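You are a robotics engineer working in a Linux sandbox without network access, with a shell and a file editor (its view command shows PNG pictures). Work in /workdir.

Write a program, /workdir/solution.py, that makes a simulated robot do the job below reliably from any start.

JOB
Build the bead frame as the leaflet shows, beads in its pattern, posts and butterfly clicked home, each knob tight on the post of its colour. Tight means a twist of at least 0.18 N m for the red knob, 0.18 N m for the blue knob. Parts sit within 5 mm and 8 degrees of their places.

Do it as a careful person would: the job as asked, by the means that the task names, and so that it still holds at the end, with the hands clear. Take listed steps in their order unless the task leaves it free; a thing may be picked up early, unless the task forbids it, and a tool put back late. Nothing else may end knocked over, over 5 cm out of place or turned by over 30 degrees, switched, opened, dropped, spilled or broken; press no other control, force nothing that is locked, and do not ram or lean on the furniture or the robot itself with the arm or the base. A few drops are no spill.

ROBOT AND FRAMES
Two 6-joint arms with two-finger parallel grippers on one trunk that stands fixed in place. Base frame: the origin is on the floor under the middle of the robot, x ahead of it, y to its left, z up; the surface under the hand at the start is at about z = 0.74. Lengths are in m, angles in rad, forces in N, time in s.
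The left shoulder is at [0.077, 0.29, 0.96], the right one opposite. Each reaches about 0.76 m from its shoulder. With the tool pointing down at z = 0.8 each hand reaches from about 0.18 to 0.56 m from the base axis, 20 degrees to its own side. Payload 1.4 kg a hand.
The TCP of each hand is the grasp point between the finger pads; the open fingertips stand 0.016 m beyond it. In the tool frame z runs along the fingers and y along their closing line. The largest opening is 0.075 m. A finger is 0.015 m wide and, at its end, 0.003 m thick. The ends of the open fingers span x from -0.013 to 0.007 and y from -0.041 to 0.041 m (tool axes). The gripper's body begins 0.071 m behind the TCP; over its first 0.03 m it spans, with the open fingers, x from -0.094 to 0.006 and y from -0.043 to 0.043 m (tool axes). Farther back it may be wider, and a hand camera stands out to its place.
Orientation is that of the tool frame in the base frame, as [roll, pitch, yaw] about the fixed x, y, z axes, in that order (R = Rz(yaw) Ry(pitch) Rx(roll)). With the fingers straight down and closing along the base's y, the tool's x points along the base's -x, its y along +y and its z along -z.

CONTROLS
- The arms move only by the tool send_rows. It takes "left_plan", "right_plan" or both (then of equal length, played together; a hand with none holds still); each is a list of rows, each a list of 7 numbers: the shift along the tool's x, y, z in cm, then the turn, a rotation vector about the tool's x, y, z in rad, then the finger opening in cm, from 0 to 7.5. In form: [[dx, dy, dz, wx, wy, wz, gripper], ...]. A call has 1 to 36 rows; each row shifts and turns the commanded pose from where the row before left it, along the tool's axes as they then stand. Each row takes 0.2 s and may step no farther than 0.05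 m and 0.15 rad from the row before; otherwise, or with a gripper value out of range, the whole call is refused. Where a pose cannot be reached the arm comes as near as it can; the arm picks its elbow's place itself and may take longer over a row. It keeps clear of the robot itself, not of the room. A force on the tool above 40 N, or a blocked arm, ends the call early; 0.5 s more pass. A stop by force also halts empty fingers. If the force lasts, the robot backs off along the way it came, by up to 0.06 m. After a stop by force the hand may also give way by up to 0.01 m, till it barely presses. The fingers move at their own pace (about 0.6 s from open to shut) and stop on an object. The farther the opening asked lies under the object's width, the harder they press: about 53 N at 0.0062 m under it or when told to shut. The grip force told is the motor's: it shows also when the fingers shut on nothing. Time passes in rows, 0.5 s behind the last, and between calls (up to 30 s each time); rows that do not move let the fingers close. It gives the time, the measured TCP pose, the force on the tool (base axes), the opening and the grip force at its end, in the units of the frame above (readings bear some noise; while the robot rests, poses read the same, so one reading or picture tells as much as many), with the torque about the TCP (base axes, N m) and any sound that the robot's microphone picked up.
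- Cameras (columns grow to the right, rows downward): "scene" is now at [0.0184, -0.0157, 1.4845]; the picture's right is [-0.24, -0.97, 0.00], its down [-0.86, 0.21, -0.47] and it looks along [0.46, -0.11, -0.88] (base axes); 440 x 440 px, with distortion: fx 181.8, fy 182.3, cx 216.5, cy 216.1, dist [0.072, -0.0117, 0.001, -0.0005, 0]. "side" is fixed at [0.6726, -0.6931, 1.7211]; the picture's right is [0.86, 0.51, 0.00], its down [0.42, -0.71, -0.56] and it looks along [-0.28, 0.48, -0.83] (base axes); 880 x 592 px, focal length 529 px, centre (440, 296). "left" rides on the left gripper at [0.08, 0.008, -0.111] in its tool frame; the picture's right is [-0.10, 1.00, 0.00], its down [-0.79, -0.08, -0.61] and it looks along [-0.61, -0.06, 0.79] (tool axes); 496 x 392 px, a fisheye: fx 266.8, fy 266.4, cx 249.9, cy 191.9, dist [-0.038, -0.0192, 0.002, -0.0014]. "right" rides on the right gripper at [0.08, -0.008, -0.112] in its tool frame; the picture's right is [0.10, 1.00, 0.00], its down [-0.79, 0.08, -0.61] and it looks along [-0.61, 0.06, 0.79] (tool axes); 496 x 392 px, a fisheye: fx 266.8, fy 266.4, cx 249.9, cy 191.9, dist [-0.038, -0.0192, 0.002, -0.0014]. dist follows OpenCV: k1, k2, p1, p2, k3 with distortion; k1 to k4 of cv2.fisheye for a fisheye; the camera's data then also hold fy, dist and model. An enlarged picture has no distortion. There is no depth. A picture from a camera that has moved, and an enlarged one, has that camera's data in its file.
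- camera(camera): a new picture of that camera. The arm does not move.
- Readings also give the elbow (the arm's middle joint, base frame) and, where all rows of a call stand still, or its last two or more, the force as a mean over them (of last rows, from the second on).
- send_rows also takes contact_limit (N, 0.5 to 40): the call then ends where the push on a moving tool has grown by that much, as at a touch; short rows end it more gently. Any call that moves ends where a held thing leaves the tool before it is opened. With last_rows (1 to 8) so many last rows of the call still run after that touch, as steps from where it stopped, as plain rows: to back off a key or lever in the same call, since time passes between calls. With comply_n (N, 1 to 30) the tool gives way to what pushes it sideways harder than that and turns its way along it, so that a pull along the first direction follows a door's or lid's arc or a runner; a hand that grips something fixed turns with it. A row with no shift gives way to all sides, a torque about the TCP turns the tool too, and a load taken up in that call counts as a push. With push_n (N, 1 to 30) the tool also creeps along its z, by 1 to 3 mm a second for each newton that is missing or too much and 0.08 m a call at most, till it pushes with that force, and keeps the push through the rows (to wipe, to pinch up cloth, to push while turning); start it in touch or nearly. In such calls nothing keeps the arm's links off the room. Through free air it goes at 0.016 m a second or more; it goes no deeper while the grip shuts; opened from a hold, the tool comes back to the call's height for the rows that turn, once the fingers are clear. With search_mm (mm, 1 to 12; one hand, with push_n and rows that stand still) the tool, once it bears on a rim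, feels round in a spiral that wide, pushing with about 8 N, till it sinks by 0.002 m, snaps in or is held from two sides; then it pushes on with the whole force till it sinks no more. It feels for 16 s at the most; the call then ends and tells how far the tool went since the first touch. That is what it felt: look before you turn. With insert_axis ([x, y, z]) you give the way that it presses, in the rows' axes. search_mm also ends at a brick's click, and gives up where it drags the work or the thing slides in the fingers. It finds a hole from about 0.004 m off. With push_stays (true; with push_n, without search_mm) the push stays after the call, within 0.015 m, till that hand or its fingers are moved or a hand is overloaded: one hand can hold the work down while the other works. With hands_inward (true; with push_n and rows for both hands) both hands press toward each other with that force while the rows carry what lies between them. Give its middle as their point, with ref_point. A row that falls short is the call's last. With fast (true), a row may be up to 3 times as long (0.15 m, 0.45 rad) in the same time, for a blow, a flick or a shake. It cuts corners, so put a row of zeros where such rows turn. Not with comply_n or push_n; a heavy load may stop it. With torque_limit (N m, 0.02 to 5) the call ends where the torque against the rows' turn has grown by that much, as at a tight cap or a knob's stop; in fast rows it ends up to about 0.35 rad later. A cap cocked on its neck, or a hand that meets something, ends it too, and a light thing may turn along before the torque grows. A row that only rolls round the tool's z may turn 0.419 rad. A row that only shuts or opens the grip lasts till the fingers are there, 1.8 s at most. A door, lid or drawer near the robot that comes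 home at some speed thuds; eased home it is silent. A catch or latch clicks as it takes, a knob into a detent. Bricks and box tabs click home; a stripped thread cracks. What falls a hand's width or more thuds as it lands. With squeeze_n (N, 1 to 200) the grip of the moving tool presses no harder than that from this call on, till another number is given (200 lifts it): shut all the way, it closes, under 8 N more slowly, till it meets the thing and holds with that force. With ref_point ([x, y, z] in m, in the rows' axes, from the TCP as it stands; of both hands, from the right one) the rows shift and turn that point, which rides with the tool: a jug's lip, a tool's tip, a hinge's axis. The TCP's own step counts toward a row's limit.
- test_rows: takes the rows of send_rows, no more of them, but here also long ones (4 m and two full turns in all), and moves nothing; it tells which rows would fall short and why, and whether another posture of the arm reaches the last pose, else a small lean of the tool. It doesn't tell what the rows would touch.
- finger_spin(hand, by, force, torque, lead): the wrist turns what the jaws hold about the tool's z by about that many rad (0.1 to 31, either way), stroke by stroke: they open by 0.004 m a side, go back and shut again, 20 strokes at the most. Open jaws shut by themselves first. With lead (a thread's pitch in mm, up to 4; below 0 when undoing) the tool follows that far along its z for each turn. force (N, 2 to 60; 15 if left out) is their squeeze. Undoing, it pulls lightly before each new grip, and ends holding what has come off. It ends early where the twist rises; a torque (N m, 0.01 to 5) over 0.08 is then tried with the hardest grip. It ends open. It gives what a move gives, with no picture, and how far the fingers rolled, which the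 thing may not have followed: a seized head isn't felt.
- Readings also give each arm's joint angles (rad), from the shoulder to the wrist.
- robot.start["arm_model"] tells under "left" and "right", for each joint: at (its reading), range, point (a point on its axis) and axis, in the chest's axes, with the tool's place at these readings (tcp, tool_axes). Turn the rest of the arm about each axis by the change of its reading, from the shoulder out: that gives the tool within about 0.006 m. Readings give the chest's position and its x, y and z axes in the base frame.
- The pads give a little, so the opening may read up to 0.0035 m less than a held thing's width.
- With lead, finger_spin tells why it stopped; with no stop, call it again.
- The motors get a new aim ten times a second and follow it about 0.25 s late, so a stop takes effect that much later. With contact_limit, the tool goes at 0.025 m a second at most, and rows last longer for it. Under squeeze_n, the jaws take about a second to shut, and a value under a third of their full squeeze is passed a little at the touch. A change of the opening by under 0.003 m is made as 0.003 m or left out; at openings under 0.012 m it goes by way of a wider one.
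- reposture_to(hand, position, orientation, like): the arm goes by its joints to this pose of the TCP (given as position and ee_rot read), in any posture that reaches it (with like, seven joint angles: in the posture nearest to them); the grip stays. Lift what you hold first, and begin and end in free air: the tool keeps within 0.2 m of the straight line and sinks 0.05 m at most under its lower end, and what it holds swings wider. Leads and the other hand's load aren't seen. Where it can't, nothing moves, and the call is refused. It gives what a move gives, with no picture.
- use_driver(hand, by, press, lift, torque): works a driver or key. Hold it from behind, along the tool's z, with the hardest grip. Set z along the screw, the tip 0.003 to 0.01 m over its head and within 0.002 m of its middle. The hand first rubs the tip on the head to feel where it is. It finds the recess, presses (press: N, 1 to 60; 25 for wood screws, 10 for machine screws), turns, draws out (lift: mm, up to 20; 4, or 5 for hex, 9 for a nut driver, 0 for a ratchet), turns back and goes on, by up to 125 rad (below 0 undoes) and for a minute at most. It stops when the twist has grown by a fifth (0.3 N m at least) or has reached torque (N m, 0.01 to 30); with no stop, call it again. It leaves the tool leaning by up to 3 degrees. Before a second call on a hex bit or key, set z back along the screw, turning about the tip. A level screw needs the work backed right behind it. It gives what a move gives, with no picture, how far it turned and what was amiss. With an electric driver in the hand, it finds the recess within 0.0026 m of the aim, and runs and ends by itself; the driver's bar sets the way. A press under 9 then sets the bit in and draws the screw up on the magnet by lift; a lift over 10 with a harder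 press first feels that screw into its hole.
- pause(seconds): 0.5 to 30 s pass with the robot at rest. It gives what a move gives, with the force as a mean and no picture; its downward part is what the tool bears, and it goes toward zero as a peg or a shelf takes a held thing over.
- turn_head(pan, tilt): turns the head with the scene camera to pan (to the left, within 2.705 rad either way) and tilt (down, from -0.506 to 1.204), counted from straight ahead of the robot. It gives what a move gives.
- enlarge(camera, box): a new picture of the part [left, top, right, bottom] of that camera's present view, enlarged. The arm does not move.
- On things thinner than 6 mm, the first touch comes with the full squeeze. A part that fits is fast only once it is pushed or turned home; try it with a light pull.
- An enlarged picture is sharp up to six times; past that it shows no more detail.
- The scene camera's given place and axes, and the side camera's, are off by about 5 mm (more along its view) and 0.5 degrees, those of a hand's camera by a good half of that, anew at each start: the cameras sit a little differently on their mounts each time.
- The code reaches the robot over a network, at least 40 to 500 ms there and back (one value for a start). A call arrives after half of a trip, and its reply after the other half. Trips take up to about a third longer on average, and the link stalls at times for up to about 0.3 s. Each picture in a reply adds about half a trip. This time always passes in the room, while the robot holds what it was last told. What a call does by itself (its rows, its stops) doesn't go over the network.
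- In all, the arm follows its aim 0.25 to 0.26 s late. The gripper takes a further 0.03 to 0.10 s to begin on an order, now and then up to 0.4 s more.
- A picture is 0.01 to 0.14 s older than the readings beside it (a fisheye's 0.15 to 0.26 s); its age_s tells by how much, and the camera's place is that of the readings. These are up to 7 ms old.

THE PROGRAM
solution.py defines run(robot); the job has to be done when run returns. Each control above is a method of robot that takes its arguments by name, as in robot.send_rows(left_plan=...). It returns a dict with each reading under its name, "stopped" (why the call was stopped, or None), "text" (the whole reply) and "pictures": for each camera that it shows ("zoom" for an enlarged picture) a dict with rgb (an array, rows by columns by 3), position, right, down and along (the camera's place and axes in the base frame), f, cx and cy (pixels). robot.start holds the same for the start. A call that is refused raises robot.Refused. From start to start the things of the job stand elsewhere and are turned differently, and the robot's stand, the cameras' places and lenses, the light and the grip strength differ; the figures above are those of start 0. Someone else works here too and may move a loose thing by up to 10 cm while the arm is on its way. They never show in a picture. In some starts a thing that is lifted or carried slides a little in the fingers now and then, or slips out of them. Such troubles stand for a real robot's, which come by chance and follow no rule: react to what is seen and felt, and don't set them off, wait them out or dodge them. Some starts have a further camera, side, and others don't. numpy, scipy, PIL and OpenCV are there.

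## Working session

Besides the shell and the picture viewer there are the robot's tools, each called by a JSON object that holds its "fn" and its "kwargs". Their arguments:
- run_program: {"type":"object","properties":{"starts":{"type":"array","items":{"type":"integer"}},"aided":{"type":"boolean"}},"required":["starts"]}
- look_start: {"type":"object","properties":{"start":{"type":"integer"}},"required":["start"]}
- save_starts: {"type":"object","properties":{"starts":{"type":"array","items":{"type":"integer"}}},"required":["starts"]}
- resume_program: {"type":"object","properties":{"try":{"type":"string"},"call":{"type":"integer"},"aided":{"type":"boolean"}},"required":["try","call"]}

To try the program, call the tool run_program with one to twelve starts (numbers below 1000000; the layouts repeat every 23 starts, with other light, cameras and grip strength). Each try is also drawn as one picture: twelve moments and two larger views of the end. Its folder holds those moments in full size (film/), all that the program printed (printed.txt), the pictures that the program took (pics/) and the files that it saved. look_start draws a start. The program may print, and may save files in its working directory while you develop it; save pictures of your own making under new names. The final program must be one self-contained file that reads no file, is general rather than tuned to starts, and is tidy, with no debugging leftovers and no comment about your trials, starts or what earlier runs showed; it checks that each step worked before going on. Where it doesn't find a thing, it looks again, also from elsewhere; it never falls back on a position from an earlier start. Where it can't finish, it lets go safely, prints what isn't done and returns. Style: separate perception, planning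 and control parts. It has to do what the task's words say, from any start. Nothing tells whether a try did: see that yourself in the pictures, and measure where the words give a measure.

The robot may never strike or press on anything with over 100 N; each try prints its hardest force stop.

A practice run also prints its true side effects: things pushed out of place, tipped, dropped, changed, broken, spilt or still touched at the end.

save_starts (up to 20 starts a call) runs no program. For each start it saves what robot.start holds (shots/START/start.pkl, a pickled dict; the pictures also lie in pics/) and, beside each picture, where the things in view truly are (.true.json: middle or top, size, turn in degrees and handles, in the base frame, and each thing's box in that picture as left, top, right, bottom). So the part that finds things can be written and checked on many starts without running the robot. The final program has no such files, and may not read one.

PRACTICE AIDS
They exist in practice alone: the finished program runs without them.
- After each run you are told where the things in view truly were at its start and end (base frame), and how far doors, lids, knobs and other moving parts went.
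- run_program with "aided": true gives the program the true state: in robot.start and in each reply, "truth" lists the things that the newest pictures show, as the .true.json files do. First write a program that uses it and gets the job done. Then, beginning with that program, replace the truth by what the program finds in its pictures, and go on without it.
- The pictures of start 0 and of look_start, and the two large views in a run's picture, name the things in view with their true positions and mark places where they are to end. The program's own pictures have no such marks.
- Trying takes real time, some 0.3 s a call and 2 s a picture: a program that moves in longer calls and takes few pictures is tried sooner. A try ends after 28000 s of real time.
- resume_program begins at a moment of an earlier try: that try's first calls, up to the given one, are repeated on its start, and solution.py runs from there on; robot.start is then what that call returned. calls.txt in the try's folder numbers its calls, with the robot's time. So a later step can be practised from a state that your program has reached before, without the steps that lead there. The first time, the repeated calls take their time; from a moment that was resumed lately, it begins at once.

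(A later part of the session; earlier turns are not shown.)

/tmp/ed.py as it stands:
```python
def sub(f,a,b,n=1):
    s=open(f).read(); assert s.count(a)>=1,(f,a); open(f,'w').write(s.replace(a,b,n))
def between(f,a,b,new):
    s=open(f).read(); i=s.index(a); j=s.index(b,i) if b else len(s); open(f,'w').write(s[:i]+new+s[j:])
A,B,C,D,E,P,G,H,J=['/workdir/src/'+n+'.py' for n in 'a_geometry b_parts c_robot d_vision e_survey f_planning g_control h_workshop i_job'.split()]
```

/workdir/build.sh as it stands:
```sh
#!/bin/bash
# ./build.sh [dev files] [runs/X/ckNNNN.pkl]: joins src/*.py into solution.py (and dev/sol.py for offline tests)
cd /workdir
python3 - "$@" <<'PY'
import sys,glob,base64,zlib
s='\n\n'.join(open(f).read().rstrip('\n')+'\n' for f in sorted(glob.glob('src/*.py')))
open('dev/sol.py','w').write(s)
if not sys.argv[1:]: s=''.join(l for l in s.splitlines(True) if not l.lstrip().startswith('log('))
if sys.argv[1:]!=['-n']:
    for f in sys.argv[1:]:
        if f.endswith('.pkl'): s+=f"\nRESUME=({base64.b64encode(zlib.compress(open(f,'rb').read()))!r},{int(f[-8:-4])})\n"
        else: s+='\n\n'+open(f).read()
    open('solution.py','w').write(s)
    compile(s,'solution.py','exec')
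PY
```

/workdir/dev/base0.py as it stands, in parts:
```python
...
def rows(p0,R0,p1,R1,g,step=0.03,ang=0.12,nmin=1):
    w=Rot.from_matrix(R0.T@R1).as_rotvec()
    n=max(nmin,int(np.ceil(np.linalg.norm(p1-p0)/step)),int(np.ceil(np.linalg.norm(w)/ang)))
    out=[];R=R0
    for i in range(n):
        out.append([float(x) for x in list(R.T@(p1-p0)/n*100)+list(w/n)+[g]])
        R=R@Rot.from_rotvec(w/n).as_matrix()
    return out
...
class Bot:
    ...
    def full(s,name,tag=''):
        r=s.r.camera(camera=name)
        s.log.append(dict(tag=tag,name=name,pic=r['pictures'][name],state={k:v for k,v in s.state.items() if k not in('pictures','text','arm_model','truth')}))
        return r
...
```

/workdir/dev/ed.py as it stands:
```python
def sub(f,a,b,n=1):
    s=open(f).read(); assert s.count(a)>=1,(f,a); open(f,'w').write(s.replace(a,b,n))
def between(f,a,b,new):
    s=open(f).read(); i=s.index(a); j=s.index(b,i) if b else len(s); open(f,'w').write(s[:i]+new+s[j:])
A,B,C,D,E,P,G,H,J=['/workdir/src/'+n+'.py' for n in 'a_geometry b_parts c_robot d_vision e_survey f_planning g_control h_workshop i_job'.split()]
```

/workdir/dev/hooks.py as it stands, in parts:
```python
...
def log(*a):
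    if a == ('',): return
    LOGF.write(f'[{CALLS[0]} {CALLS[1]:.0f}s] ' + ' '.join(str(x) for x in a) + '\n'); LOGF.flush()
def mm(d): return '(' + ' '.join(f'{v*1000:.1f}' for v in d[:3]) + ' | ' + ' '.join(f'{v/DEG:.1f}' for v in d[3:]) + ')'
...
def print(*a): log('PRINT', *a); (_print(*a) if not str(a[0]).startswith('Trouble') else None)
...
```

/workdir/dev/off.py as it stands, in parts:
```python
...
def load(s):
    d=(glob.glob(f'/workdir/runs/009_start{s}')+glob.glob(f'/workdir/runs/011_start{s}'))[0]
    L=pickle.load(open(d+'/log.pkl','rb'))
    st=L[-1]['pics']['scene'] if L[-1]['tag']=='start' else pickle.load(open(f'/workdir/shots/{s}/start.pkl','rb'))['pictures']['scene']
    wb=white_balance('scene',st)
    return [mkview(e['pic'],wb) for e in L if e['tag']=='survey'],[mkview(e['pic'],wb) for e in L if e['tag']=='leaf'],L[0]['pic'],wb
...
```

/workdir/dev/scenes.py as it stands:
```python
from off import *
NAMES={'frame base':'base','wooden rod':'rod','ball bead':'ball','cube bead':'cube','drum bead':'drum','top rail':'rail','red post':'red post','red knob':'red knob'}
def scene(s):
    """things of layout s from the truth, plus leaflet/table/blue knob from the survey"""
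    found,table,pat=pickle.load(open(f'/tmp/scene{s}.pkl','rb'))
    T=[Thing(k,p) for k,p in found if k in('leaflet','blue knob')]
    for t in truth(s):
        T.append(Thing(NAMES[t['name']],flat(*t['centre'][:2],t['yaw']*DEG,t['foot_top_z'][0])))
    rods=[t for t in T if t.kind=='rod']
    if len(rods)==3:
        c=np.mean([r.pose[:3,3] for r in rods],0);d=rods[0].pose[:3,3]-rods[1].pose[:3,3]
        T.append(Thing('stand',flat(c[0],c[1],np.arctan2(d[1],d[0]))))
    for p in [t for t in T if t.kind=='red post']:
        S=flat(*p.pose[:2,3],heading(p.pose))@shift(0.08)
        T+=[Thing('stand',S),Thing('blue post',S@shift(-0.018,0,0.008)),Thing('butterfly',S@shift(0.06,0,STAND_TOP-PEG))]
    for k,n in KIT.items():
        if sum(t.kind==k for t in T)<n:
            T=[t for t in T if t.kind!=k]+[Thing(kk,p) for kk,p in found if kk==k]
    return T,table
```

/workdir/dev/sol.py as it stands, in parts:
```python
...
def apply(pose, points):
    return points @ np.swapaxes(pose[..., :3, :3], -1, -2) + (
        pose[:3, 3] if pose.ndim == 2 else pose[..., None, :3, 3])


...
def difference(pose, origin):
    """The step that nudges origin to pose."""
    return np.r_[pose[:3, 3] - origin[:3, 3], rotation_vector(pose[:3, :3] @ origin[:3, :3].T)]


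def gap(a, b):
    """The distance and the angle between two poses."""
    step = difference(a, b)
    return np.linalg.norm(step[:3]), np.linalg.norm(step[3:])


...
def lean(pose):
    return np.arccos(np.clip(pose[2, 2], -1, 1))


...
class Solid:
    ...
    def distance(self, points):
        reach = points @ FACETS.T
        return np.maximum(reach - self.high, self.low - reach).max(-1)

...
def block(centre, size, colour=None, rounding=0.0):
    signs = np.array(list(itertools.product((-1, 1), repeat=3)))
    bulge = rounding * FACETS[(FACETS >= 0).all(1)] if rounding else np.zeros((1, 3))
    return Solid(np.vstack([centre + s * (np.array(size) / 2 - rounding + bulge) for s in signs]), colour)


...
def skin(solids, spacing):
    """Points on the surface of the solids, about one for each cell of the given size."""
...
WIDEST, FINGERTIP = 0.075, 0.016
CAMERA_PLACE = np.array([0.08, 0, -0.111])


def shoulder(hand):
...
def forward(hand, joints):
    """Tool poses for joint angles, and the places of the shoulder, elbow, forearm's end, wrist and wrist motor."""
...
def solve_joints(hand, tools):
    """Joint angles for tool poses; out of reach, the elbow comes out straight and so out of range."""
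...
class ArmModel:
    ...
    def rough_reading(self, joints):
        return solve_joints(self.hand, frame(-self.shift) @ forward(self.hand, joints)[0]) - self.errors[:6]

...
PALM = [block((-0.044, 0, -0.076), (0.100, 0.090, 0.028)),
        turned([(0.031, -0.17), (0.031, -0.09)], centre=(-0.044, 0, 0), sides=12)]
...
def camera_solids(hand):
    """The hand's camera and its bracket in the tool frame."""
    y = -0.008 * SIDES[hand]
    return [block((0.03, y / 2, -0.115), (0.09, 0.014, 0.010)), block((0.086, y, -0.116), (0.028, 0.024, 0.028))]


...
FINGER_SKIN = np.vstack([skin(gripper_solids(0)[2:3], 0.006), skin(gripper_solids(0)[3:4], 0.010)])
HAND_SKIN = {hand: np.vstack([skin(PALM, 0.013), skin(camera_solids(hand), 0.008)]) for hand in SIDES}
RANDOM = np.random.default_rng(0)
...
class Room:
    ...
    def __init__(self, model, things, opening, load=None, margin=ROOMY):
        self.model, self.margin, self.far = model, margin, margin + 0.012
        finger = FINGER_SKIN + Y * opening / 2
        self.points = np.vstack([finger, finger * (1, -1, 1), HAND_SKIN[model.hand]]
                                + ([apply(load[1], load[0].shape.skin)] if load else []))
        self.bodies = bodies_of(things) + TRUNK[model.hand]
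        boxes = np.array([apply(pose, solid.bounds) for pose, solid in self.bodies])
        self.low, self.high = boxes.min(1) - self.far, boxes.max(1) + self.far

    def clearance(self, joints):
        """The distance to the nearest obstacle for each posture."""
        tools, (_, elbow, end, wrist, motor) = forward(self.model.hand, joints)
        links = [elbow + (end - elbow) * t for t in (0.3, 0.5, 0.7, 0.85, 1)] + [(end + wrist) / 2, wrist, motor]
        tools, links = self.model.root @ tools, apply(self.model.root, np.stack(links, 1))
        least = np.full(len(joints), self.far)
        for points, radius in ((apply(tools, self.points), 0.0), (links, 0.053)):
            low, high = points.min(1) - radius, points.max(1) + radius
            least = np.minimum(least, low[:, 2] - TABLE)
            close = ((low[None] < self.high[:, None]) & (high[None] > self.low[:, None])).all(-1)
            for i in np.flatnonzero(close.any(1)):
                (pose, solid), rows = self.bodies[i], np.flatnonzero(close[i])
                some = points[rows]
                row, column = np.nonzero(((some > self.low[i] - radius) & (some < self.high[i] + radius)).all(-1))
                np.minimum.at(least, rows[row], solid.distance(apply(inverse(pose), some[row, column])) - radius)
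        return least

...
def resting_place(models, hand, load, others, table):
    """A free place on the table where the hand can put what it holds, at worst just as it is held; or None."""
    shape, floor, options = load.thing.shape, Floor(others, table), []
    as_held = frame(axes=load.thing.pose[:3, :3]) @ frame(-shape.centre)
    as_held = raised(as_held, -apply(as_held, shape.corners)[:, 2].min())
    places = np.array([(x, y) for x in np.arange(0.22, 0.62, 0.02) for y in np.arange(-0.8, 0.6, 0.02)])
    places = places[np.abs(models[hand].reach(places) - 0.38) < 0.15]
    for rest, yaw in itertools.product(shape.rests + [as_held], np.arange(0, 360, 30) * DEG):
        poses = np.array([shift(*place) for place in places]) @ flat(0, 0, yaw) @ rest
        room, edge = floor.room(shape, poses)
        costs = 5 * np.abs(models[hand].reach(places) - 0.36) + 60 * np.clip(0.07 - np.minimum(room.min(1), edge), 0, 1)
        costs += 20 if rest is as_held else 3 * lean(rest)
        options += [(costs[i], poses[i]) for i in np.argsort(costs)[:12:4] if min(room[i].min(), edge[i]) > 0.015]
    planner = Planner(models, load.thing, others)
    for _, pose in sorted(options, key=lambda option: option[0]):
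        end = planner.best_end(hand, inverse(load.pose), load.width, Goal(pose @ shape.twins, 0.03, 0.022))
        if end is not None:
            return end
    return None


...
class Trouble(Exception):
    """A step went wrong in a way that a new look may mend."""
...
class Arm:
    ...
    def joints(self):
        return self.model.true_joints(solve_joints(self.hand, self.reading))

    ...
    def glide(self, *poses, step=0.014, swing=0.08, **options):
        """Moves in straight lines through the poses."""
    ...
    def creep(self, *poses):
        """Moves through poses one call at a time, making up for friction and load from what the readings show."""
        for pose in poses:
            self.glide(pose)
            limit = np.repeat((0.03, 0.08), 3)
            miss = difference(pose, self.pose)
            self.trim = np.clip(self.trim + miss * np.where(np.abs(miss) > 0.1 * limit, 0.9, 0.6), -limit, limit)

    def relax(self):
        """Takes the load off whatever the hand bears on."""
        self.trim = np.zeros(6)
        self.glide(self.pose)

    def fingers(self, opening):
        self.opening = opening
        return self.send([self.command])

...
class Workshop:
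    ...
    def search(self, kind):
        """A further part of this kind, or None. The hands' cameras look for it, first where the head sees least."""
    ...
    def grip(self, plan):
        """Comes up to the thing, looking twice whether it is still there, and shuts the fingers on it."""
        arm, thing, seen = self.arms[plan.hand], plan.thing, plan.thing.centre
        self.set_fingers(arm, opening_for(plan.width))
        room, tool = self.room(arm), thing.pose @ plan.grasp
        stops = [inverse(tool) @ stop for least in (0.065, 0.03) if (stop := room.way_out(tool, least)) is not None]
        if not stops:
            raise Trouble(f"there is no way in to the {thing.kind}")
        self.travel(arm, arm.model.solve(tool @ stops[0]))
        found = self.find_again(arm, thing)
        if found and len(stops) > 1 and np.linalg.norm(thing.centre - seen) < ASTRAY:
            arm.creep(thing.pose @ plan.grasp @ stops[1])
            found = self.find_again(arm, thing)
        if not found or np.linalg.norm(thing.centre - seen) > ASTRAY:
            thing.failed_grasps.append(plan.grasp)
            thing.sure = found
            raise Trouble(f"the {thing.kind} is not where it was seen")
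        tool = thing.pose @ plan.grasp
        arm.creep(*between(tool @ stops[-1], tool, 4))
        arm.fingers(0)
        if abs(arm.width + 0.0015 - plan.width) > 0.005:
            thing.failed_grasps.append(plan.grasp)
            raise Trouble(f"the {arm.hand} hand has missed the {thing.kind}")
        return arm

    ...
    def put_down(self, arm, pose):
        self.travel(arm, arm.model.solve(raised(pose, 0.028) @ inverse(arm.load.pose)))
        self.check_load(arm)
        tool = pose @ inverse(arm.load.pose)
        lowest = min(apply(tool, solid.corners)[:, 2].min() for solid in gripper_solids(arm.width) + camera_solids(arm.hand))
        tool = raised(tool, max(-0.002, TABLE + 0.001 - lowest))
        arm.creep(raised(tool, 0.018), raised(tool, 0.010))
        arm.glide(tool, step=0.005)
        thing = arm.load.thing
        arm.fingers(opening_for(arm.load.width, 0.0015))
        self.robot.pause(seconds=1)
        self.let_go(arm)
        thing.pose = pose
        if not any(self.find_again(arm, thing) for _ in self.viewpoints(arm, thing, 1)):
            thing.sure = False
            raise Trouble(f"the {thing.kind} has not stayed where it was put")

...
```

```bash
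cd /workdir && cat > dev/t50.py <<'EOF'
import pickle, re, numpy as np
from sol import *
from scipy.optimize import minimize, differential_evolution
out = pickle.load(open('../runs/044_start145/rows.pkl', 'rb'))
D=[]
for hand, tools, opening, text in out:
    m = re.search(r'\(row (\d+): ([^;]*); short by ([\d.]+)', text)
    if m and 'body' not in m.group(2): continue
    finger = FINGER_SKIN + Y * opening / 2
    pts=np.vstack([finger[::3], finger[::3]*(1,-1,1), skin(PALM,0.02)]); cam=skin(camera_solids(hand)[1:],0.014)
    if m:
        k=int(m.group(1)); t=tools[min(k-1,len(tools)-1)].copy(); t[0,3]+=0.0035
    else: t=tools[-1]
    D.append((bool(m),apply(t,pts),apply(t,cam),t,hand))
n=min(len(d[1]) for d in D); P=np.array([d[1][:n] for d in D]); C=np.array([d[2] for d in D]); B=np.array([d[0] for d in D])
def bd(p,pts):
    q=np.stack([pts[...,0]-p[0], np.abs(pts[...,1])-p[1], np.maximum(pts[...,2]-p[2], p[3]-pts[...,2])],-1)
    return (np.linalg.norm(np.maximum(q,0),axis=-1)+np.minimum(q.max(-1),0)).min(1)
def model(p): return np.minimum(bd(p,P)-p[4], bd(p,C)-p[5])
def cost(p):
    e=model(p); return np.abs(e[B]).sum()+np.maximum(0,-e[~B]).sum()
r=differential_evolution(cost,[(0.1,0.2),(0.35,0.5),(0.8,0.92),(0.6,0.85),(0,0.04),(-0.02,0.04)],seed=1,maxiter=40,popsize=10)
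e=model(r.x); print(r.x.round(3), r.fun, np.percentile(e[B]*1000,[0,5,25,50,75,95,100]).round(), np.sort(e[~B])[:6].round(3))
for i in np.argsort(-e*B)[:8]: print(round(e[i]*1000), D[i][4], D[i][3][:3,3].round(3), D[i][3][:3,2].round(2), D[i][3][:3,0].round(2), solve_joints(D[i][4],D[i][3]).round(2))
EOF
cd dev && PYTHONPATH=.:$PYTHONPATH OMP_NUM_THREADS=1 timeout 500 python3 t50.py
```

```text
[0.198 0.474 0.826 0.848 0.012 0.012] 0.15572815896514097 [-1. -1. -1. -0.  1.  3. 13.] [-0.001 -0.001 -0.001 -0.001 -0.001 -0.001]
13 right [ 0.25  -0.156  0.753] [ 0.07 -0.14 -0.99] [-0.94 -0.34 -0.01] [0.69 0.47 2.27 0.43 1.72 0.35]
8 right [0.25  0.001 0.757] [ 0.12 -0.09 -0.99] [-0.88 -0.46 -0.07] [1.02 0.74 1.73 0.68 1.73 0.54]
6 right [ 0.166 -0.335  0.76 ] [-0.44  0.38 -0.81] [-0.79  0.28  0.55] [-0.48  0.68  2.31  0.76  1.43 -0.12]
5 right [ 0.244 -0.131  0.753] [-0.07 -0.06 -1.  ] [ 0.32 -0.95  0.03] [ 0.88  0.48  2.27  0.48  1.55 -1.01]
5 left [ 0.194 -0.105  0.766] [-0.18 -0.26 -0.95] [-0.7  -0.64  0.31] [1.04 0.72 1.86 0.42 1.28 1.82]
3 right [ 0.202 -0.09   0.824] [-0.07 -0.27 -0.96] [-0.7  -0.68  0.24] [1.   0.52 1.9  0.99 1.65 0.22]
3 left [ 0.272 -0.023  0.773] [ 0.16  0.1  -0.98] [0.5  0.85 0.17] [ 1.16  0.78  1.64  0.74  1.76 -0.94]
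3 right [ 0.222 -0.133  0.824] [ 0.06  0.11 -0.99] [ 0.18 -0.98 -0.1 ] [ 0.92  0.05  2.43  0.54  1.55 -0.83]
```

```bash
cd /workdir && cat src/a_geometry.py | sed -n 60,144p && cat src/b_parts.py
```

```text
    """The pose shifted by step[:3] and turned about its origin by step[3:], in outer axes."""
    return frame(pose[:3, 3] + step[:3], turn(step[3:])[:3, :3] @ pose[:3, :3])


def difference(pose, origin):
    """The step that nudges origin to pose."""
    return np.r_[pose[:3, 3] - origin[:3, 3], rotation_vector(pose[:3, :3] @ origin[:3, :3].T)]


def gap(a, b):
    """The distance and the angle between two poses."""
    step = difference(a, b)
    return np.linalg.norm(step[:3]), np.linalg.norm(step[3:])


def between(a, b, count):
    """Evenly spaced poses after a, ending at b."""
    step = difference(b, a)
    return np.array([nudged(a, step * (i + 1) / count) for i in range(count)])


def unit(vector):
    return vector / np.linalg.norm(vector, axis=-1, keepdims=True)


def heading(pose):
    return np.arctan2(pose[1, 0], pose[0, 0])


def level(pose):
    """The upright pose on the table under this one."""
    return flat(*pose[:2, 3], heading(pose))


def lean(pose):
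    return np.arccos(np.clip(pose[2, 2], -1, 1))


FACETS = unit(np.array([d for d in itertools.product((1, 0, -1), repeat=3) if d > (0, 0, 0)], float))


class Solid:
    """A convex body: exact corners for outlines, and 26 bounding planes for distances and rays."""

    def __init__(self, corners, colour=None):
        self.corners = np.asarray(corners, float)
        self.colour = colour
        reach = self.corners @ FACETS.T
        self.low, self.high = reach.min(0), reach.max(0)
        self.bounds = np.array(list(itertools.product(*zip(self.corners.min(0), self.corners.max(0)))))

    def distance(self, points):
        reach = points @ FACETS.T
        return np.maximum(reach - self.high, self.low - reach).max(-1)

    def hides(self, eye, points, grow):
        start, run = FACETS @ eye, (points - eye) @ FACETS.T + 1e-12
        a, b = (self.low - grow - start) / run, (self.high + grow - start) / run
        enter, leave = np.minimum(a, b).max(1), np.maximum(a, b).min(1)
        return (enter < leave) & (enter < 1) & (leave > 0)


def block(centre, size, colour=None, rounding=0.0):
    signs = np.array(list(itertools.product((-1, 1), repeat=3)))
    bulge = rounding * FACETS[(FACETS >= 0).all(1)] if rounding else np.zeros((1, 3))
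    return Solid(np.vstack([centre + s * (np.array(size) / 2 - rounding + bulge) for s in signs]), colour)


def turned(profile, colour=None, centre=(0, 0, 0), sides=40):
    """A body of revolution about z; the profile lists (radius, height)."""
    angles = np.arange(sides) * 2 * np.pi / sides
    rings = [np.c_[r * np.cos(angles), r * np.sin(angles), np.full(sides, z)] for r, z in profile]
    return Solid(np.vstack(rings) + centre, colour)


def skin(solids, spacing):
    """Points on the surface of the solids, about one for each cell of the given size."""
    points = [solid.corners for solid in solids]
    for solid in solids:
        for triangle in solid.corners[ConvexHull(solid.corners).simplices]:
            n = int(1.5 * np.linalg.norm(triangle - np.roll(triangle, 1, 0), axis=1).max() / spacing) + 1
            i, j = np.triu_indices(n + 1)
            points.append(np.c_[i, j - i, n - j] / n @ triangle)
    points = np.vstack(points)
    return points[np.unique(np.round(points / spacing), axis=0, return_index=True)[1]]
# ======================================================================================
# The parts. Each has its origin at the middle of its foot, z up, x along its length.
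# ======================================================================================

ROD_PLACES = (-0.064, 0.0, 0.064)       # along the base, from its red end
POST_PLACES = {"red": -0.135, "blue": 0.135}
BASE_TOP, BEAD_HEIGHT, ROD_LENGTH, ROD_DEPTH = 0.044, 0.035, 0.162, 0.023
TENON, POST_TOP, STUD_TOP, RAIL_HEIGHT, KNOB_HEIGHT, PEG = 0.022, 0.149, 0.189, 0.028, 0.021, 0.014
STAND_TOP = 0.030
STAND_DEPTH = {"rod": 0.024, "red post": TENON, "blue post": TENON, "butterfly": PEG}
BEAD_COLOURS = {"ball": "red", "cube": "yellow", "drum": "green"}


class Shape:
    """What is known about one kind of part.

    holes: (centre, outward axis, radius) of the dark openings.
    pinches: (point, closing axis, width, cost) of the ways to hold it.
    order: how many equal places it has in a full turn about z; two_ended: alike upside down.
    rests: the turns under which it lies still on the table.
    marks: flat dark openings whose outlines show in close-ups.
    """

    def __init__(self, solids, holes=(), pinches=(), order=1, two_ended=False, rests=((0, 0, 0),), marks=()):
        self.solids, self.holes, self.pinches, self.order = solids, holes, pinches, order
        self.details = solids + list(marks)
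        self.corners = np.vstack([solid.corners for solid in solids])
        self.centre = (self.corners.min(0) + self.corners.max(0)) / 2
        self.radius = np.linalg.norm(self.corners - self.centre, axis=1).max()
        self.tall = self.centre[2] > 0.05
        self.skin = skin(solids, 0.008) if pinches else None
        flips = [np.eye(4)] + [shift(z=2 * self.centre[2]) @ turn(X * np.pi)] * two_ended
        self.twins = np.array([flip @ turn(Z * 2 * np.pi * i / order) for flip in flips for i in range(order)])
        self.rests = []
        for vector in rests:
            pose = turn(np.array(vector) * DEG) @ frame(-self.centre)
            self.rests.append(shift(z=-apply(pose, self.corners)[:, 2].min()) @ pose)


def across(count, height, width, cost=0.0):
    """Pinches through the z axis, evenly spread over a half turn."""
    return [(Z * height, np.array([np.cos(a), np.sin(a), 0]), width, cost) for a in np.arange(count) * np.pi / count]


def along_bar(places, height, width):
    return [(np.array([x, 0, height]), Y, width, 12 * abs(x)) for x in places]


def bead_shape(solid, width, order):
    bore = [(Z * BEAD_HEIGHT, Z, 0.0065), (Z * 0, -Z, 0.0065)]
    pinches = across(min(order // 2, 12), BEAD_HEIGHT / 2, width) + across(min(order // 2, 12), 0.025, width, 1.0)
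    pinches += [(np.array([0, 0, BEAD_HEIGHT / 2]), Z, BEAD_HEIGHT, 3.0)]
    return Shape([solid], bore, pinches, order, True, [(0, 0, 0), (0, 90, 0)])


def post_shape(colour):
    """Its glossy top mirrors the room, so it counts as having no colour."""
    solids = [block(Z * (TENON + POST_TOP - 0.010) / 2, (0.026, 0.026, POST_TOP - 0.010 - TENON), colour, 0.003),
              block(Z * (POST_TOP - 0.007), (0.026, 0.026, 0.014)),
              block(Z * TENON / 2, (0.018, 0.018, TENON)),
              turned([(0.004, POST_TOP), (0.004, STUD_TOP)], sides=12)]
    pinches = across(2, 0.136, 0.026) + across(2, 0.120, 0.026, 0.3) + across(2, 0.095, 0.026, 0.6)
    return Shape(solids, (), pinches, 4, rests=[(0, 0, 0), (0, 90, 0)])


def knob_shape(colour):
    heights = (0.0076, KNOB_HEIGHT)
    angles = np.linspace(-13, 13, 5) * DEG
    lobe = (0.0166 + 0.0011 * np.cos(8 * angles)) * np.exp(1j * angles)
    lobes = [Solid([(p.real, p.imag, z) for p in np.r_[lobe, -lobe] * 1j ** (i / 2) for z in heights], colour)
             for i in range(4)]
    solids = [turned([(0.0158, z) for z in heights], colour)] + lobes + [turned([(0.011, 0), (0.011, 0.0076)], colour)]
    return Shape(solids, [(Z * 0, -Z, 0.004)], across(12, 0.015, 0.034), 8, rests=[(0, 0, 0), (180, 0, 0), (0, 90, 0)])


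def butterfly_shape():
    def wing(middle, long, short, slope, side):
        angles = np.arange(20) * np.pi / 10
        rim = middle + (long * np.cos(angles) + 1j * short * np.sin(angles)) * np.exp(1j * slope * DEG)
        return Solid([(side * p.real, y, PEG + p.imag) for p in rim for y in (-0.0054, 0.0054)], "purple")

    ovals = [(0.0193 + 0.0373j, 0.0148, 0.0104, 43), (0.0136 + 0.0149j, 0.0131, 0.0112, -52)]
    solids = [wing(*oval, side) for oval in ovals for side in (-1, 1)]
    solids += [block(Z * (PEG + 0.0195), (0.010, 0.015, 0.039), None, 0.003), block(Z * PEG / 2, (0.014, 0.008, PEG))]
    pinches = [(Z * (PEG + 0.028), Y, 0.015, 0.0), (Z * (PEG + 0.040), X, 0.064, 1.0)]
    return Shape(solids, (), pinches, 2, rests=[(0, 0, 0), (90, 0, 0)])


def make_shapes():
    ball = [(np.sqrt(0.0215 ** 2 - z * z), z + BEAD_HEIGHT / 2) for z in 0.0215 * np.sin(np.linspace(-0.951, 0.951, 13))]
    drum = [(0.018, 0), (0.021, 0.003), (0.021, 0.032), (0.018, BEAD_HEIGHT)]
    rod = [(0.004, 0), (0.005, 0.001), (0.005, ROD_LENGTH - 0.001), (0.004, ROD_LENGTH)]
    feet = [block((x, 0, 0.006), (0.048, 0.15, 0.012), colour, 0.0035) for colour, x in POST_PLACES.items()]
    rail_holes = [(np.array([x, 0, RAIL_HEIGHT]), Z, 0.004) for x in (-0.135, 0, 0.135)]
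    rail_marks = [turned([(0.0045, RAIL_HEIGHT)], "dark", X * x, 20) for x in POST_PLACES.values()]
    rail_marks += [block(Z * RAIL_HEIGHT, (0.0145, 0.0085, 0), "dark")]
    shapes = {
        "base": Shape([block(Z * 0.028, (0.34, 0.05, 0.032), "wood", 0.002)] + feet,
                      pinches=along_bar((0, -0.03, 0.03, -0.06, 0.06), 0.033, 0.05)),
        "stand": Shape([block(Z * STAND_TOP / 2, (0.21, 0.06, STAND_TOP), "wood")],
                       pinches=along_bar((0, -0.03, 0.03), 0.021, 0.06), order=2),
        "rail": Shape([block(Z * RAIL_HEIGHT / 2, (0.316, 0.04, RAIL_HEIGHT), "wood")], rail_holes,
                      along_bar((0, -0.03, 0.03, -0.06, 0.06), 0.019, 0.04), 2,
                      rests=[(0, 0, 0), (90, 0, 0), (180, 0, 0)], marks=rail_marks),
        "rod": Shape([turned(rod, "wood", sides=24)], (),
                     [pinch for z, cost in ((0.112, 0), (0.081, 0.3), (0.05, 0)) for pinch in across(12, z, 0.010, cost)],
                     24, True, [(0, 90, 0)]),
        "ball": bead_shape(turned(ball, "red"), 0.043, 24),
        "drum": bead_shape(turned(drum, "green"), 0.042, 24),
        "cube": bead_shape(block(Z * BEAD_HEIGHT / 2, (BEAD_HEIGHT,) * 3, "yellow", 0.003), BEAD_HEIGHT, 4),
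        "butterfly": butterfly_shape(),
    }
    for colour in POST_PLACES:
        shapes[colour + " post"] = post_shape(colour)
        shapes[colour + " knob"] = knob_shape(colour)
    return shapes


SHAPES = make_shapes()
KIT = {"base": 1, "rail": 1, "stand": 2, "red post": 1, "blue post": 1, "butterfly": 1, "rod": 3,
       "cube": 3, "drum": 3, "ball": 3, "red knob": 1, "blue knob": 1}

SHEET = (0.420, 0.297)                   # the leaflet leans back on a prop; x points into it
SHEET_POSE = shift(z=0.005) @ turn(Y * 30 * DEG)
SHAPES["leaflet"] = Shape([Solid([(x, y * SHEET[0] / 2, z) for x, z in ((0, 0), (0, 0.005), (0.149, 0.263), (0.19, 0))
                                  for y in (-1, 1)])])


class Thing:
    """A part on the table, in a hand, or built in (then seat is its pose on the base).

    It is not sure while only a look from afar has told on which side it lies.
    """

    def __init__(self, kind, pose):
        self.kind, self.shape, self.pose, self.seat = kind, SHAPES[kind], pose, None
        self.merit, self.sure, self.failed_grasps = 1.0, True, []

    @property
    def centre(self):
        return apply(self.pose, self.shape.centre)

    def bodies(self):
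        return [(self.pose, solid) for solid in self.shape.solids]


def bodies_of(things):
    return [body for thing in things for body in thing.bodies()]
```

```bash
cd /workdir/dev && cat > /tmp/e1.py <<'EOF'
from ed import *
sub(C, '''CAMERA_PLACE = np.array([0.08, 0, -0.111])
''', '''CAMERA_PLACE = np.array([0.08, 0, -0.111])
BUMPER = block((0.058, 0, 0.838), (0.316, 0.984, 0.04))          # the robot keeps its hands out of this, by their readings
''')
sub(P, '''        self.points = np.vstack([finger, finger * (1, -1, 1), HAND_SKIN[model.hand]]
                                + ([apply(load[1], load[0].shape.skin)] if load else []))
''', '''        self.hand = np.vstack([finger, finger * (1, -1, 1), HAND_SKIN[model.hand]])
        self.points = np.vstack([self.hand, apply(load[1], load[0].shape.skin)]) if load else self.hand
''')
sub(P, '''        least = np.full(len(joints), self.far)
        for points, radius''', '''        least, inner = np.full(len(joints), self.far), (tools[:, 0, 3] < 0.37) & (tools[:, 2, 3] < 0.92)
        if inner.any():
            read = forward(self.model.hand, self.model.rough_reading(joints[inner]))[0]
            least[inner] = np.minimum(self.far, 0.004 + 3 * BUMPER.distance(apply(read, self.hand[::3])).min(1))
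        for points, radius''')
sub(H, '''        arm.creep(*between(tool @ stops[-1], tool, 4))
        arm.fingers(0)
        if abs(''', '''        arm.creep(*between(tool @ stops[-1], tool, 4))
        log('  gripping', mm(difference(arm.pose, tool)))
        if gap(arm.pose, tool)[0] < 0.007:
            arm.fingers(0)
        if abs(''')
sub(H, '''        arm.glide(tool, step=0.005)
        thing = arm.load.thing
''', '''        arm.glide(tool, step=0.005)
        log('  putting', mm(difference(arm.pose, tool)))
        if gap(arm.pose, tool)[0] > 0.015:
            raise Trouble(f"the {arm.hand} hand does not get down to the table")
        thing = arm.load.thing
        arm.relax()
''')
sub(P, '''        costs += 20 if rest is as_held else 3 * lean(rest)
''', '''        costs += (20 if rest is as_held else 3 * lean(rest)) + RANDOM.uniform(0, 0.2, len(costs))
''')
EOF
PYTHONPATH=.:$PYTHONPATH python3 /tmp/e1.py && cd .. && ./build.sh -n && cat dev/exp40.py && sed -n 1,200p dev/mock.py
```

```text
# reduced sequence: rods, rake far beads, posts, rake far knobs, rail, butterfly by way of a stopover
def do(s):
    s.persist(s.survey, tries=3)
    steps = building_steps(s.pattern); s.steps = steps
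    s.persist(s.calibrate, 6); s.margin = 0.02
    s.persist(s.look_again); s.persist(s.set_up_base); s.persist(s.calibrate, 3)
    def far(kinds):
        for _ in range(3):
            for t in [t for t in s.things if t.kind.endswith(kinds) and t.seat is None and reaches(s.models, t.centre).min() > 0.64]:
                goal = next(k for k in steps if k.kind == t.kind).goal(s.base.pose)
                if Planner(s.models, t, s.others(t)).transfer(goal) or stopover(s.models, t, s.others(t), s.table, goal): log('GRASPABLE', t.kind, reaches(s.models, t.centre).min())
                else: log('RAKED', t.kind, s.draw_nearer(t), t.centre.round(3))
    for step in steps:
        if step.kind == 'red post': s.persist(far, ('ball', 'cube', 'drum'), tries=3)
        if step.kind == 'rail': s.persist(far, ('knob',), tries=3)
        if step.kind == 'butterfly':
            def over():
                t = s.loose('butterfly')[0]; s.empty_hand()
                if t.pose[2, 3] > TABLE + 0.008: s.bring_nearer([t], step.goal(s.base.pose))
            s.persist(over, tries=2)
        if step.kind.endswith(('rod', 'post', 'rail', 'butterfly')): s.persist(s.build, step, tries=4)
        s.done += 1
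Job.do = do
"""kinematic mock of the whole job: mock.py [-e SEED] [-j JITTER] [-v] layouts"""
from scenes import *
import sol,argparse,traceback,builtins
ap=argparse.ArgumentParser();ap.add_argument('-e',type=int,default=0);ap.add_argument('-j',type=float,default=0);ap.add_argument('-v',action='store_true')
ap.add_argument('-r',action='store_true');ap.add_argument('-d',default='');ap.add_argument('-4',dest='j4',type=float);ap.add_argument('L',nargs='*',type=int);A=ap.parse_args()
PAT=[['ball','cube','drum'],['drum','ball','cube'],['cube','drum','ball']]
START=pickle.load(open('/workdir/shots/0/start.pkl','rb'));OUT=[];sol.log=lambda *a:None;sol.mm=lambda d:'';sol.traceback=traceback
class R:
    start=START
    class Refused(Exception): pass
def say(*a):
    s=' '.join(map(str,a));OUT.append('!'+s.replace('Trouble: ',''))
sol.print=say
def send(s,commands,**o):
    s.command=s.reading=commands[-1];s.width=s.opening if s.opening else getattr(s,'next_width',0)
    if s.load: s.load.thing.pose=s.pose@s.load.pose
    return {'stopped':None,s.hand+'_moment':[0,0,1]}
Arm.send=send
def seen(w,name,solids,pose,others):
    if name=='scene': return 99
    c=w.cameras;cam=c.pose(name);P=apply(pose,np.vstack([s.bounds for s in solids]));ray=unit(unit(P-cam[:3,3]).mean(0))
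    half=np.clip(np.arccos((unit(P-cam[:3,3])@ray).min())*.8+.014/np.linalg.norm(P.mean(0)-cam[:3,3]),42/267,196/267)
    x=unit(np.cross(cam[:3,1],ray));ax=np.c_[x,np.cross(ray,x),ray]
    v=View(np.zeros((496,496,3)),248/np.tan(half),(248,248),frame(cam[:3,3],ax),c.blinds(name));o=outline(v,[(pose,s) for s in solids],others+v.blinds)[0]
    return int((unit(o-cam[:3,3])@cam[:3,2]>np.cos(60*DEG)).sum()/1.5) if len(o) else 0
def measure(w,name,solids,pose,others,*a,**k):
    n=seen(w,name,solids,pose,others)
    k=next((k for k,s in SHAPES.items() if solids[0] is s.solids[0]),'?')
    if n<10 and sys._getframe(2).f_code.co_name!='aim_at_rod': OUT.append(f'(blind {k} {sys._getframe(2).f_code.co_name})')
    return pose if n>=10 else None
Workshop.measure=measure;Workshop.refine=lambda w,name,solids,pose,*a,**k:pose
Workshop.hangs=lambda *a:False;R.pause=lambda **k:None;Workshop.head_views=lambda w,t:[1];Workshop.calibrate=lambda w,n:None
Workshop.look_again=lambda w:[w.park(a) for a in w.arms.values()]
def desc(p):
    t0=p.thing.pose@p.grasp;return f"{p.thing.kind.split()[-1][:4]}:{p.hand[0].upper()}{np.degrees(np.arccos(-t0[2,2])):.0f}"
_take=Workshop.take
def take(w,p): w.arms[p.hand].next_width=p.width-.0015;OUT.append(desc(p));return _take(w,p)
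Workshop.take=take
_put=Workshop.put_down
def put(w,a,p): OUT.append(f'~({p[0,3]:.2f},{p[1,3]:.2f})');return _put(w,a,p)
Workshop.put_down=put
_dn=Workshop.draw_nearer
def dn(w,t):
    for a in w.arms.values(): a.next_width=a.next_width if a.load else 0
    OUT.append(f'DRAG {t.kind} r{reaches(w.models,t.centre).min():.3f}');return _dn(w,t)
Workshop.draw_nearer=dn
def bear(w,aim,height,force=5): aim.arm.glide(aim.tool(max(height,aim.step.short)))
Job.bear_down=bear;Job.click_home=Workshop.make_sure=lambda *a:True;Job.reclaim=lambda *a:None
def screw(w,arm,step):
    for _ in range(2): w.grip_knob(arm,step.part);T=stroke(arm.model,step.part,arm.pose,-1);arm.glide(*T[::2])
    if len(T)<40: OUT.append(f'!short stroke {len(T)}')
    arm.fingers(.05);w.back_away(arm,.03);step.part.seat=step.seat;w.set_base(w.base.pose)
Job.screw_tight=screw
_go=Workshop.go
def go(w,arm,j):
    t=time.time();_go(w,arm,j)
    if time.time()-t>5: OUT.append(f'(slow path {time.time()-t:.0f})')
Workshop.go=go
def drop(w,kind,rng):
    """lays a loose part of this kind down somewhere near its way"""
    t=w.loose(kind)[0];fl=Floor(w.others(t),w.table)
    for _ in range(500):
        u=rng.uniform();p=flat(*(u*t.centre[:2]+(1-u)*w.base.pose[:2,3]+rng.normal(size=2)*.04),rng.uniform(0,7))@t.shape.rests[rng.integers(len(t.shape.rests)>1,len(t.shape.rests))]
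        r,e=fl.room(t.shape,p[None])
        if r.min()>.006 and e[0]>0: t.pose=p;OUT.append(f'DROP {kind} {t.centre[:2].round(2)}');return
def mock(s):
    OUT.clear();rng=np.random.default_rng([s,A.e]);w=Job(R);t0=time.time()
    for h,a in w.arms.items():
        e=ArmModel.EXPECTED.copy()
        if A.e: e[:6]=np.clip(rng.normal(size=6),-2,2)*np.array([.3,.3,.4,2.6,1.5,1.8])*DEG
        if A.r: e=next((v[h] for k,v in list(pickle.load(open('/tmp/errs.pkl','rb')).items())[::-1] if k%23==s),e)
        if A.j4 is not None: e[3]=A.j4*DEG
        a.model.set_errors(e);a.reading=a.command=a.model.reading(PARKED.copy())
    def survey():
        w.things,w.table=scene(s);w.pattern=PAT;w.base=w.loose('base')[0]
        if A.j:
            d=frame(np.r_[rng.normal(size=2)*A.j*(0.5,1),0])
            for t in w.things: t.pose=d@t.pose
            w.table=w.table+d[:2,3]
    w.survey=survey
    if A.d:
        _b=w.build;todo=A.d.split(',')
        def build(step):
            k=next((k for k in todo if step.kind.endswith(k)),None)
            if k and len(w.loose(step.kind))==1: todo.remove(k);drop(w,step.kind,rng)
            try: _b(step)
            except Trouble: raise
        w.build=build
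    ok='OK'
    try: w.do()
    except Trouble: ok='FAILED at '+(w.steps[w.done].kind if w.steps else '')
    if A.v: print(' '.join(OUT))
    odd=[o for o in OUT if o[0] in '!(D'];odd=[f'{o} x{odd.count(o)}' if odd.count(o)>1 else o for o in dict.fromkeys(odd)]
    print(s,ok,[round(m.shift[0]*1000) for m in w.models.values()],f"site({w.base.pose[0,3]:.2f},{w.base.pose[1,3]:.2f},{heading(w.base.pose)/DEG:.0f})",'moves',sum(o[0]=='~' for o in OUT),odd,f'{time.time()-t0:.0f}s',flush=True)
    return w
if __name__=='__main__':
    for s in A.L or range(23): mock(s)
```

```bash
cd /workdir && grep -l "sticks in" runs/*/log.txt | tr '\n' ' '; grep -h "sticks in" runs/*/log.txt | cut -d' ' -f3- | sort | uniq -c; python3 - <<'EOF'
import json,glob
d=json.load(open(glob.glob('/workdir/shots/0/pics/*scene*.true.json')[0]))
for t in (d if isinstance(d,list) else d.get('things')):
    if 'stand' in t['name'] or 'post' in t['name']: print(t)
EOF
grep -h -A1 "plan.*red post" runs/04[013]*/log.txt | grep plan | cut -c1-120; sed -n 1,140p src/d_vision.py
```

```text
runs/039_start101/log.txt runs/040_start132/log.txt runs/041_start153/log.txt runs/043_start145/log.txt       4 PRINT Trouble: the red post sticks in its stand.
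{'name': 'red post', 'centre': [0.524, -0.452, 0.843], 'size': [0.026, 0.026, 0.189], 'yaw': -101.0, 'tilt': 0, 'foot_top_z': [0.749, 0.938], 'box': [276, 153, 292, 181]}
[736 980s]   plan right red post [ 0.55  -0.283  0.842] slant 15 cost 1.0 to [ 0.33  -0.143  0.763]
[660 931s]   plan right red post [ 0.518 -0.455  0.842] slant 25 cost 0.4 to [0.341 0.139 0.763]
[724 900s]   plan right red post [ 0.475 -0.467  0.842] slant 25 cost 0.4 to [0.338 0.14  0.763]
[776 1131s]   plan right red post [ 0.48  -0.401  0.842] slant 30 cost 0.5 to [0.338 0.153 0.763]
[670 822s]   plan right red post [ 0.591 -0.387  0.843] slant 30 cost 0.5 to [ 0.341 -0.16   0.762]
[776 1026s]   plan right red post [ 0.575 -0.331  0.842] slant 30 cost 0.5 to [ 0.352 -0.128  0.763]
[868 1233s]   plan right red post [ 0.543 -0.417  0.842] slant 20 cost 0.2 to [0.336 0.095 0.764]
[897 1269s]   plan right red post [ 0.534 -0.408  0.845] slant 30 cost 1.0 to [0.337 0.094 0.762]
[911 1292s]   plan right red post [ 0.534 -0.408  0.845] slant 45 cost 1.2 to [0.337 0.094 0.762]
[650 915s]   plan right red post [ 0.641 -0.368  0.842] slant 35 cost 0.7 to [ 0.337 -0.119  0.763]
[694 914s]   plan right red post [ 0.468 -0.461  0.842] slant 25 cost 0.4 to [0.333 0.14  0.764]
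[712 885s]   plan right red post [ 0.589 -0.388  0.843] slant 30 cost 0.5 to [ 0.339 -0.159  0.761]
[780 1016s]   plan right red post [ 0.576 -0.332  0.843] slant 40 cost 1.0 to [ 0.336 -0.129  0.763]
[813 1070s]   plan right red post [ 0.57  -0.325  0.85 ] slant 26 cost 2.5 to [ 0.337 -0.131  0.762]
[645 760s]   plan right red post [ 0.524 -0.454  0.842] slant 20 cost 0.3 to [0.28  0.139 0.763]
[680 933s]   plan right red post [ 0.429 -0.579  0.842] slant 15 cost 0.1 to [ 0.367 -0.161  0.764]
[694 958s]   plan right red post [ 0.556 -0.285  0.843] slant 30 cost 0.5 to [0.339 0.124 0.762]
[1021 1160s]   plan right red post [ 0.65  -0.337  0.842] slant 35 cost 1.2 to [0.329 0.182 0.762]
[1050 1182s]   plan right red post [ 0.564 -0.253  0.753] slant 5 cost 2.7 to [ 0.4   -0.185  0.753]
[1078 1215s]   plan right red post [ 0.401 -0.279  0.754] slant 25 cost 3.5 to [0.329 0.183 0.762]
[1219 1336s]   plan right red post [ 0.4   -0.2    0.755] slant 20 cost 4.5 to [ 0.38 -0.18  0.74]
[1276 1396s]   plan left red post [ 0.427 -0.13   0.752] slant 40 cost 5.3 to [0.306 0.182 0.762]
[765 963s]   plan right red post [ 0.596 -0.392  0.843] slant 25 cost 0.4 to [ 0.385 -0.211  0.762]
[793 989s]   plan right red post [ 0.583 -0.381  0.842] slant 35 cost 1.1 to [ 0.386 -0.211  0.762]
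[807 1022s]   plan right red post [ 0.582 -0.38   0.842] slant 24 cost 2.4 to [ 0.386 -0.21   0.762]
[605 810s]   plan right red post [ 0.448 -0.649  0.842] slant 30 cost 0.5 to [ 0.339 -0.206  0.761]
[711 824s]   plan right red post [ 0.482 -0.445  0.842] slant 10 cost 0.2 to [ 0.332 -0.189  0.763]
[759 903s]   plan right red post [ 0.587 -0.373  0.842] slant 35 cost 1.2 to [0.329 0.187 0.764]
# ======================================================================================
# Perception: colours, and fitting the outlines of known shapes to pictures.
# ======================================================================================

TINTS = {"red": (0, 16, 0.11, 2), "wood": (27, 10, 0.045, 0.33), "yellow": (45, 10.5, 0.16, 2),
         "green": (138, 28, 0.075, 2), "blue": (222, 22, 0.08, 2), "purple": (282, 34, 0.06, 2)}
LACQUERS = set(TINTS) - {"wood"}
GREY_PATCH = {"scene": np.s_[300:, 100:340], "left": np.s_[270:380, 150:350], "right": np.s_[270:380, 150:350]}
WIDEST_RAY = 64 * DEG
GLARE, GLOOM, SHEEN = 195, 20, 0.4


def chroma(rgb):
    r, g, b = np.moveaxis(rgb, -1, 0)
    total = r + g + b + 10
    return (r - (g + b) / 2) / total, 0.866 * (g - b) / total


def tint(rgb, colour):
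    """How surely white-balanced pixels have the named colour, from 0 to 1."""
    hue, width, palest, deepest = TINTS[colour]
    x, y = chroma(rgb)
    off = np.abs((np.degrees(np.arctan2(y, x)) - hue + 180) % 360 - 180)
    depth = np.hypot(x, y)
    inside = np.minimum((width - off) / 6, np.minimum(depth - palest, deepest - depth) / 0.04)
    return np.clip(inside + 0.5, 0, 1)


def white_balance(name, picture):
    """Channel gains that make the robot's own body grey."""
    pixels = picture["rgb"][GREY_PATCH[name]].reshape(-1, 3).astype(np.float32)
    pixels = pixels[(pixels.min(1) > 15) & (pixels.max(1) < 235)]
    return 1 / np.median(pixels / pixels.mean(1, keepdims=True), axis=0)


def given_pose(picture):
    axes = np.c_[picture["right"], picture["down"], picture["along"]]
    return frame(picture["position"], Rotation.from_matrix(axes).as_matrix())


def lens_pixels(picture, points):
    """Where points, in the camera's axes, lie in its full picture."""
    x, y, z = points.T
    radius, k = np.hypot(x, y) + 1e-9, picture["dist"]
    if picture["model"] == "fisheye":
        t = np.minimum(np.arctan2(radius, z), 1.2)
        bent = t * (1 + k[0] * t ** 2 + k[1] * t ** 4 + k[2] * t ** 6 + k[3] * t ** 8)
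    else:
        t = np.minimum(radius / np.maximum(z, 1e-3), 1.8)
        bent = t * (1 + k[0] * t ** 2 + k[1] * t ** 4 + k[4] * t ** 6)
    return np.c_[picture["f"] * x * bent / radius + picture["cx"], picture["fy"] * y * bent / radius + picture["cy"]]


class View:
    """A white-balanced picture without distortion.

    blinds are the robot's bodies that may be in it. play is how far it may be shifted against other cameras' views.
    """

    def __init__(self, rgb, focal, middle, pose, blinds=(), valid=None):
        self.rgb = cv2.GaussianBlur(rgb.astype(np.float32), (0, 0), 0.7)
        self.focal, self.middle, self.pose, self.blinds = focal, np.array(middle, float), pose, list(blinds)
        self.size = np.array(rgb.shape[1::-1])
        if valid is None:
            columns, rows = np.meshgrid(*(np.arange(n) - m for n, m in zip(self.size, self.middle)))
            valid = np.hypot(columns, rows) < focal * np.tan(WIDEST_RAY) if self.blinds else np.ones(rgb.shape[:2])
        self.valid = cv2.erode(valid.astype(np.uint8), np.ones((7, 7)), borderValue=0).astype(np.float32)
        self.tints, self.reading, self.play = {}, None, 0.0

    @property
    def eye(self):
        return self.pose[:3, 3]

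    @property
    def lens(self):
        return np.array([[self.focal, 0, self.middle[0]], [0, self.focal, self.middle[1]], [0, 0, 1]])

    def local(self, points):
        return (points - self.eye) @ self.pose[:3, :3]

    def pixels(self, points):
        local = self.local(points)
        return local[..., :2] / np.maximum(local[..., 2:], 0.005) * self.focal + self.middle

    def reach(self, pose):
        """How many pixels from a guessed outline to look for its edges."""
        return np.clip(0.003 * self.focal / np.linalg.norm(pose[:3, 3] - self.eye), 4, 16)

    def tint(self, colour):
        if colour not in self.tints:
            self.tints[colour] = tint(self.rgb, colour)
        return self.tints[colour]

    def corners(self, pose, solid):
        """The corners of as much of the solid as lies before the camera."""
        corners = apply(pose, solid.corners)
        depth = self.local(corners)[:, 2] - 0.02
        front, back = np.flatnonzero(depth > 0)[:, None], np.flatnonzero(depth <= 0)
        cut = corners[front] + (corners[back] - corners[front]) * (depth[front] / (depth[front] - depth[back]))[..., None]
        return np.vstack([corners[depth > 0], cut.reshape(-1, 3)])

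    def silhouette(self, pose, solid):
        pixels = self.pixels(self.corners(pose, solid)).astype(np.float32)
        return cv2.convexHull(pixels)[:, 0] if len(pixels) else np.full((3, 2), -9.0)

    def slopes(self, points, origin):
        """The derivatives of the points' pixels by a nudge about the origin: points x 2 x 6."""
        local = self.local(points)
        rows = (np.eye(3)[:2] - local[:, :2, None] / local[:, None, 2:] * Z) * self.focal / local[:, None, 2:]
        rows = rows @ self.pose[:3, :3].T
        return np.concatenate([rows, np.cross((points - origin)[:, None], rows)], -1)

    def near(self, bodies, points, pad):
        """Those of the bodies that overlap the points in this picture."""
        pixels = self.pixels(points)
        low, high = pixels.min(0) - pad, pixels.max(0) + pad
        boxes = [self.pixels(apply(pose, solid.bounds)) for pose, solid in bodies]
        return [body for body, box in zip(bodies, boxes) if (box.max(0) > low).all() and (box.min(0) < high).all()]


def blank_view(pose, blinds):
    """A wide view without a picture, to tell what a camera would see."""
    return View(np.zeros((520, 520, 3)), 200, (260, 260), pose, blinds)


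def sample(image, pixels):
    pixels = np.atleast_2d(pixels).astype(np.float32)
    if pixels.size == 0:
        return np.zeros(pixels.shape[:-1] + image.shape[2:], np.float32)
    grid = pixels if pixels.ndim == 3 else pixels[None]
    values = cv2.remap(image, grid[..., 0], grid[..., 1], cv2.INTER_LINEAR)
    return values if pixels.ndim == 3 else values[0]


def hidden(eye, points, bodies, grow=0.0):
    covered = np.zeros(len(points), bool)
    for pose, solid in bodies:
        back = inverse(pose)
        covered |= solid.hides(apply(back, eye), apply(back, points), grow)
    return covered
```

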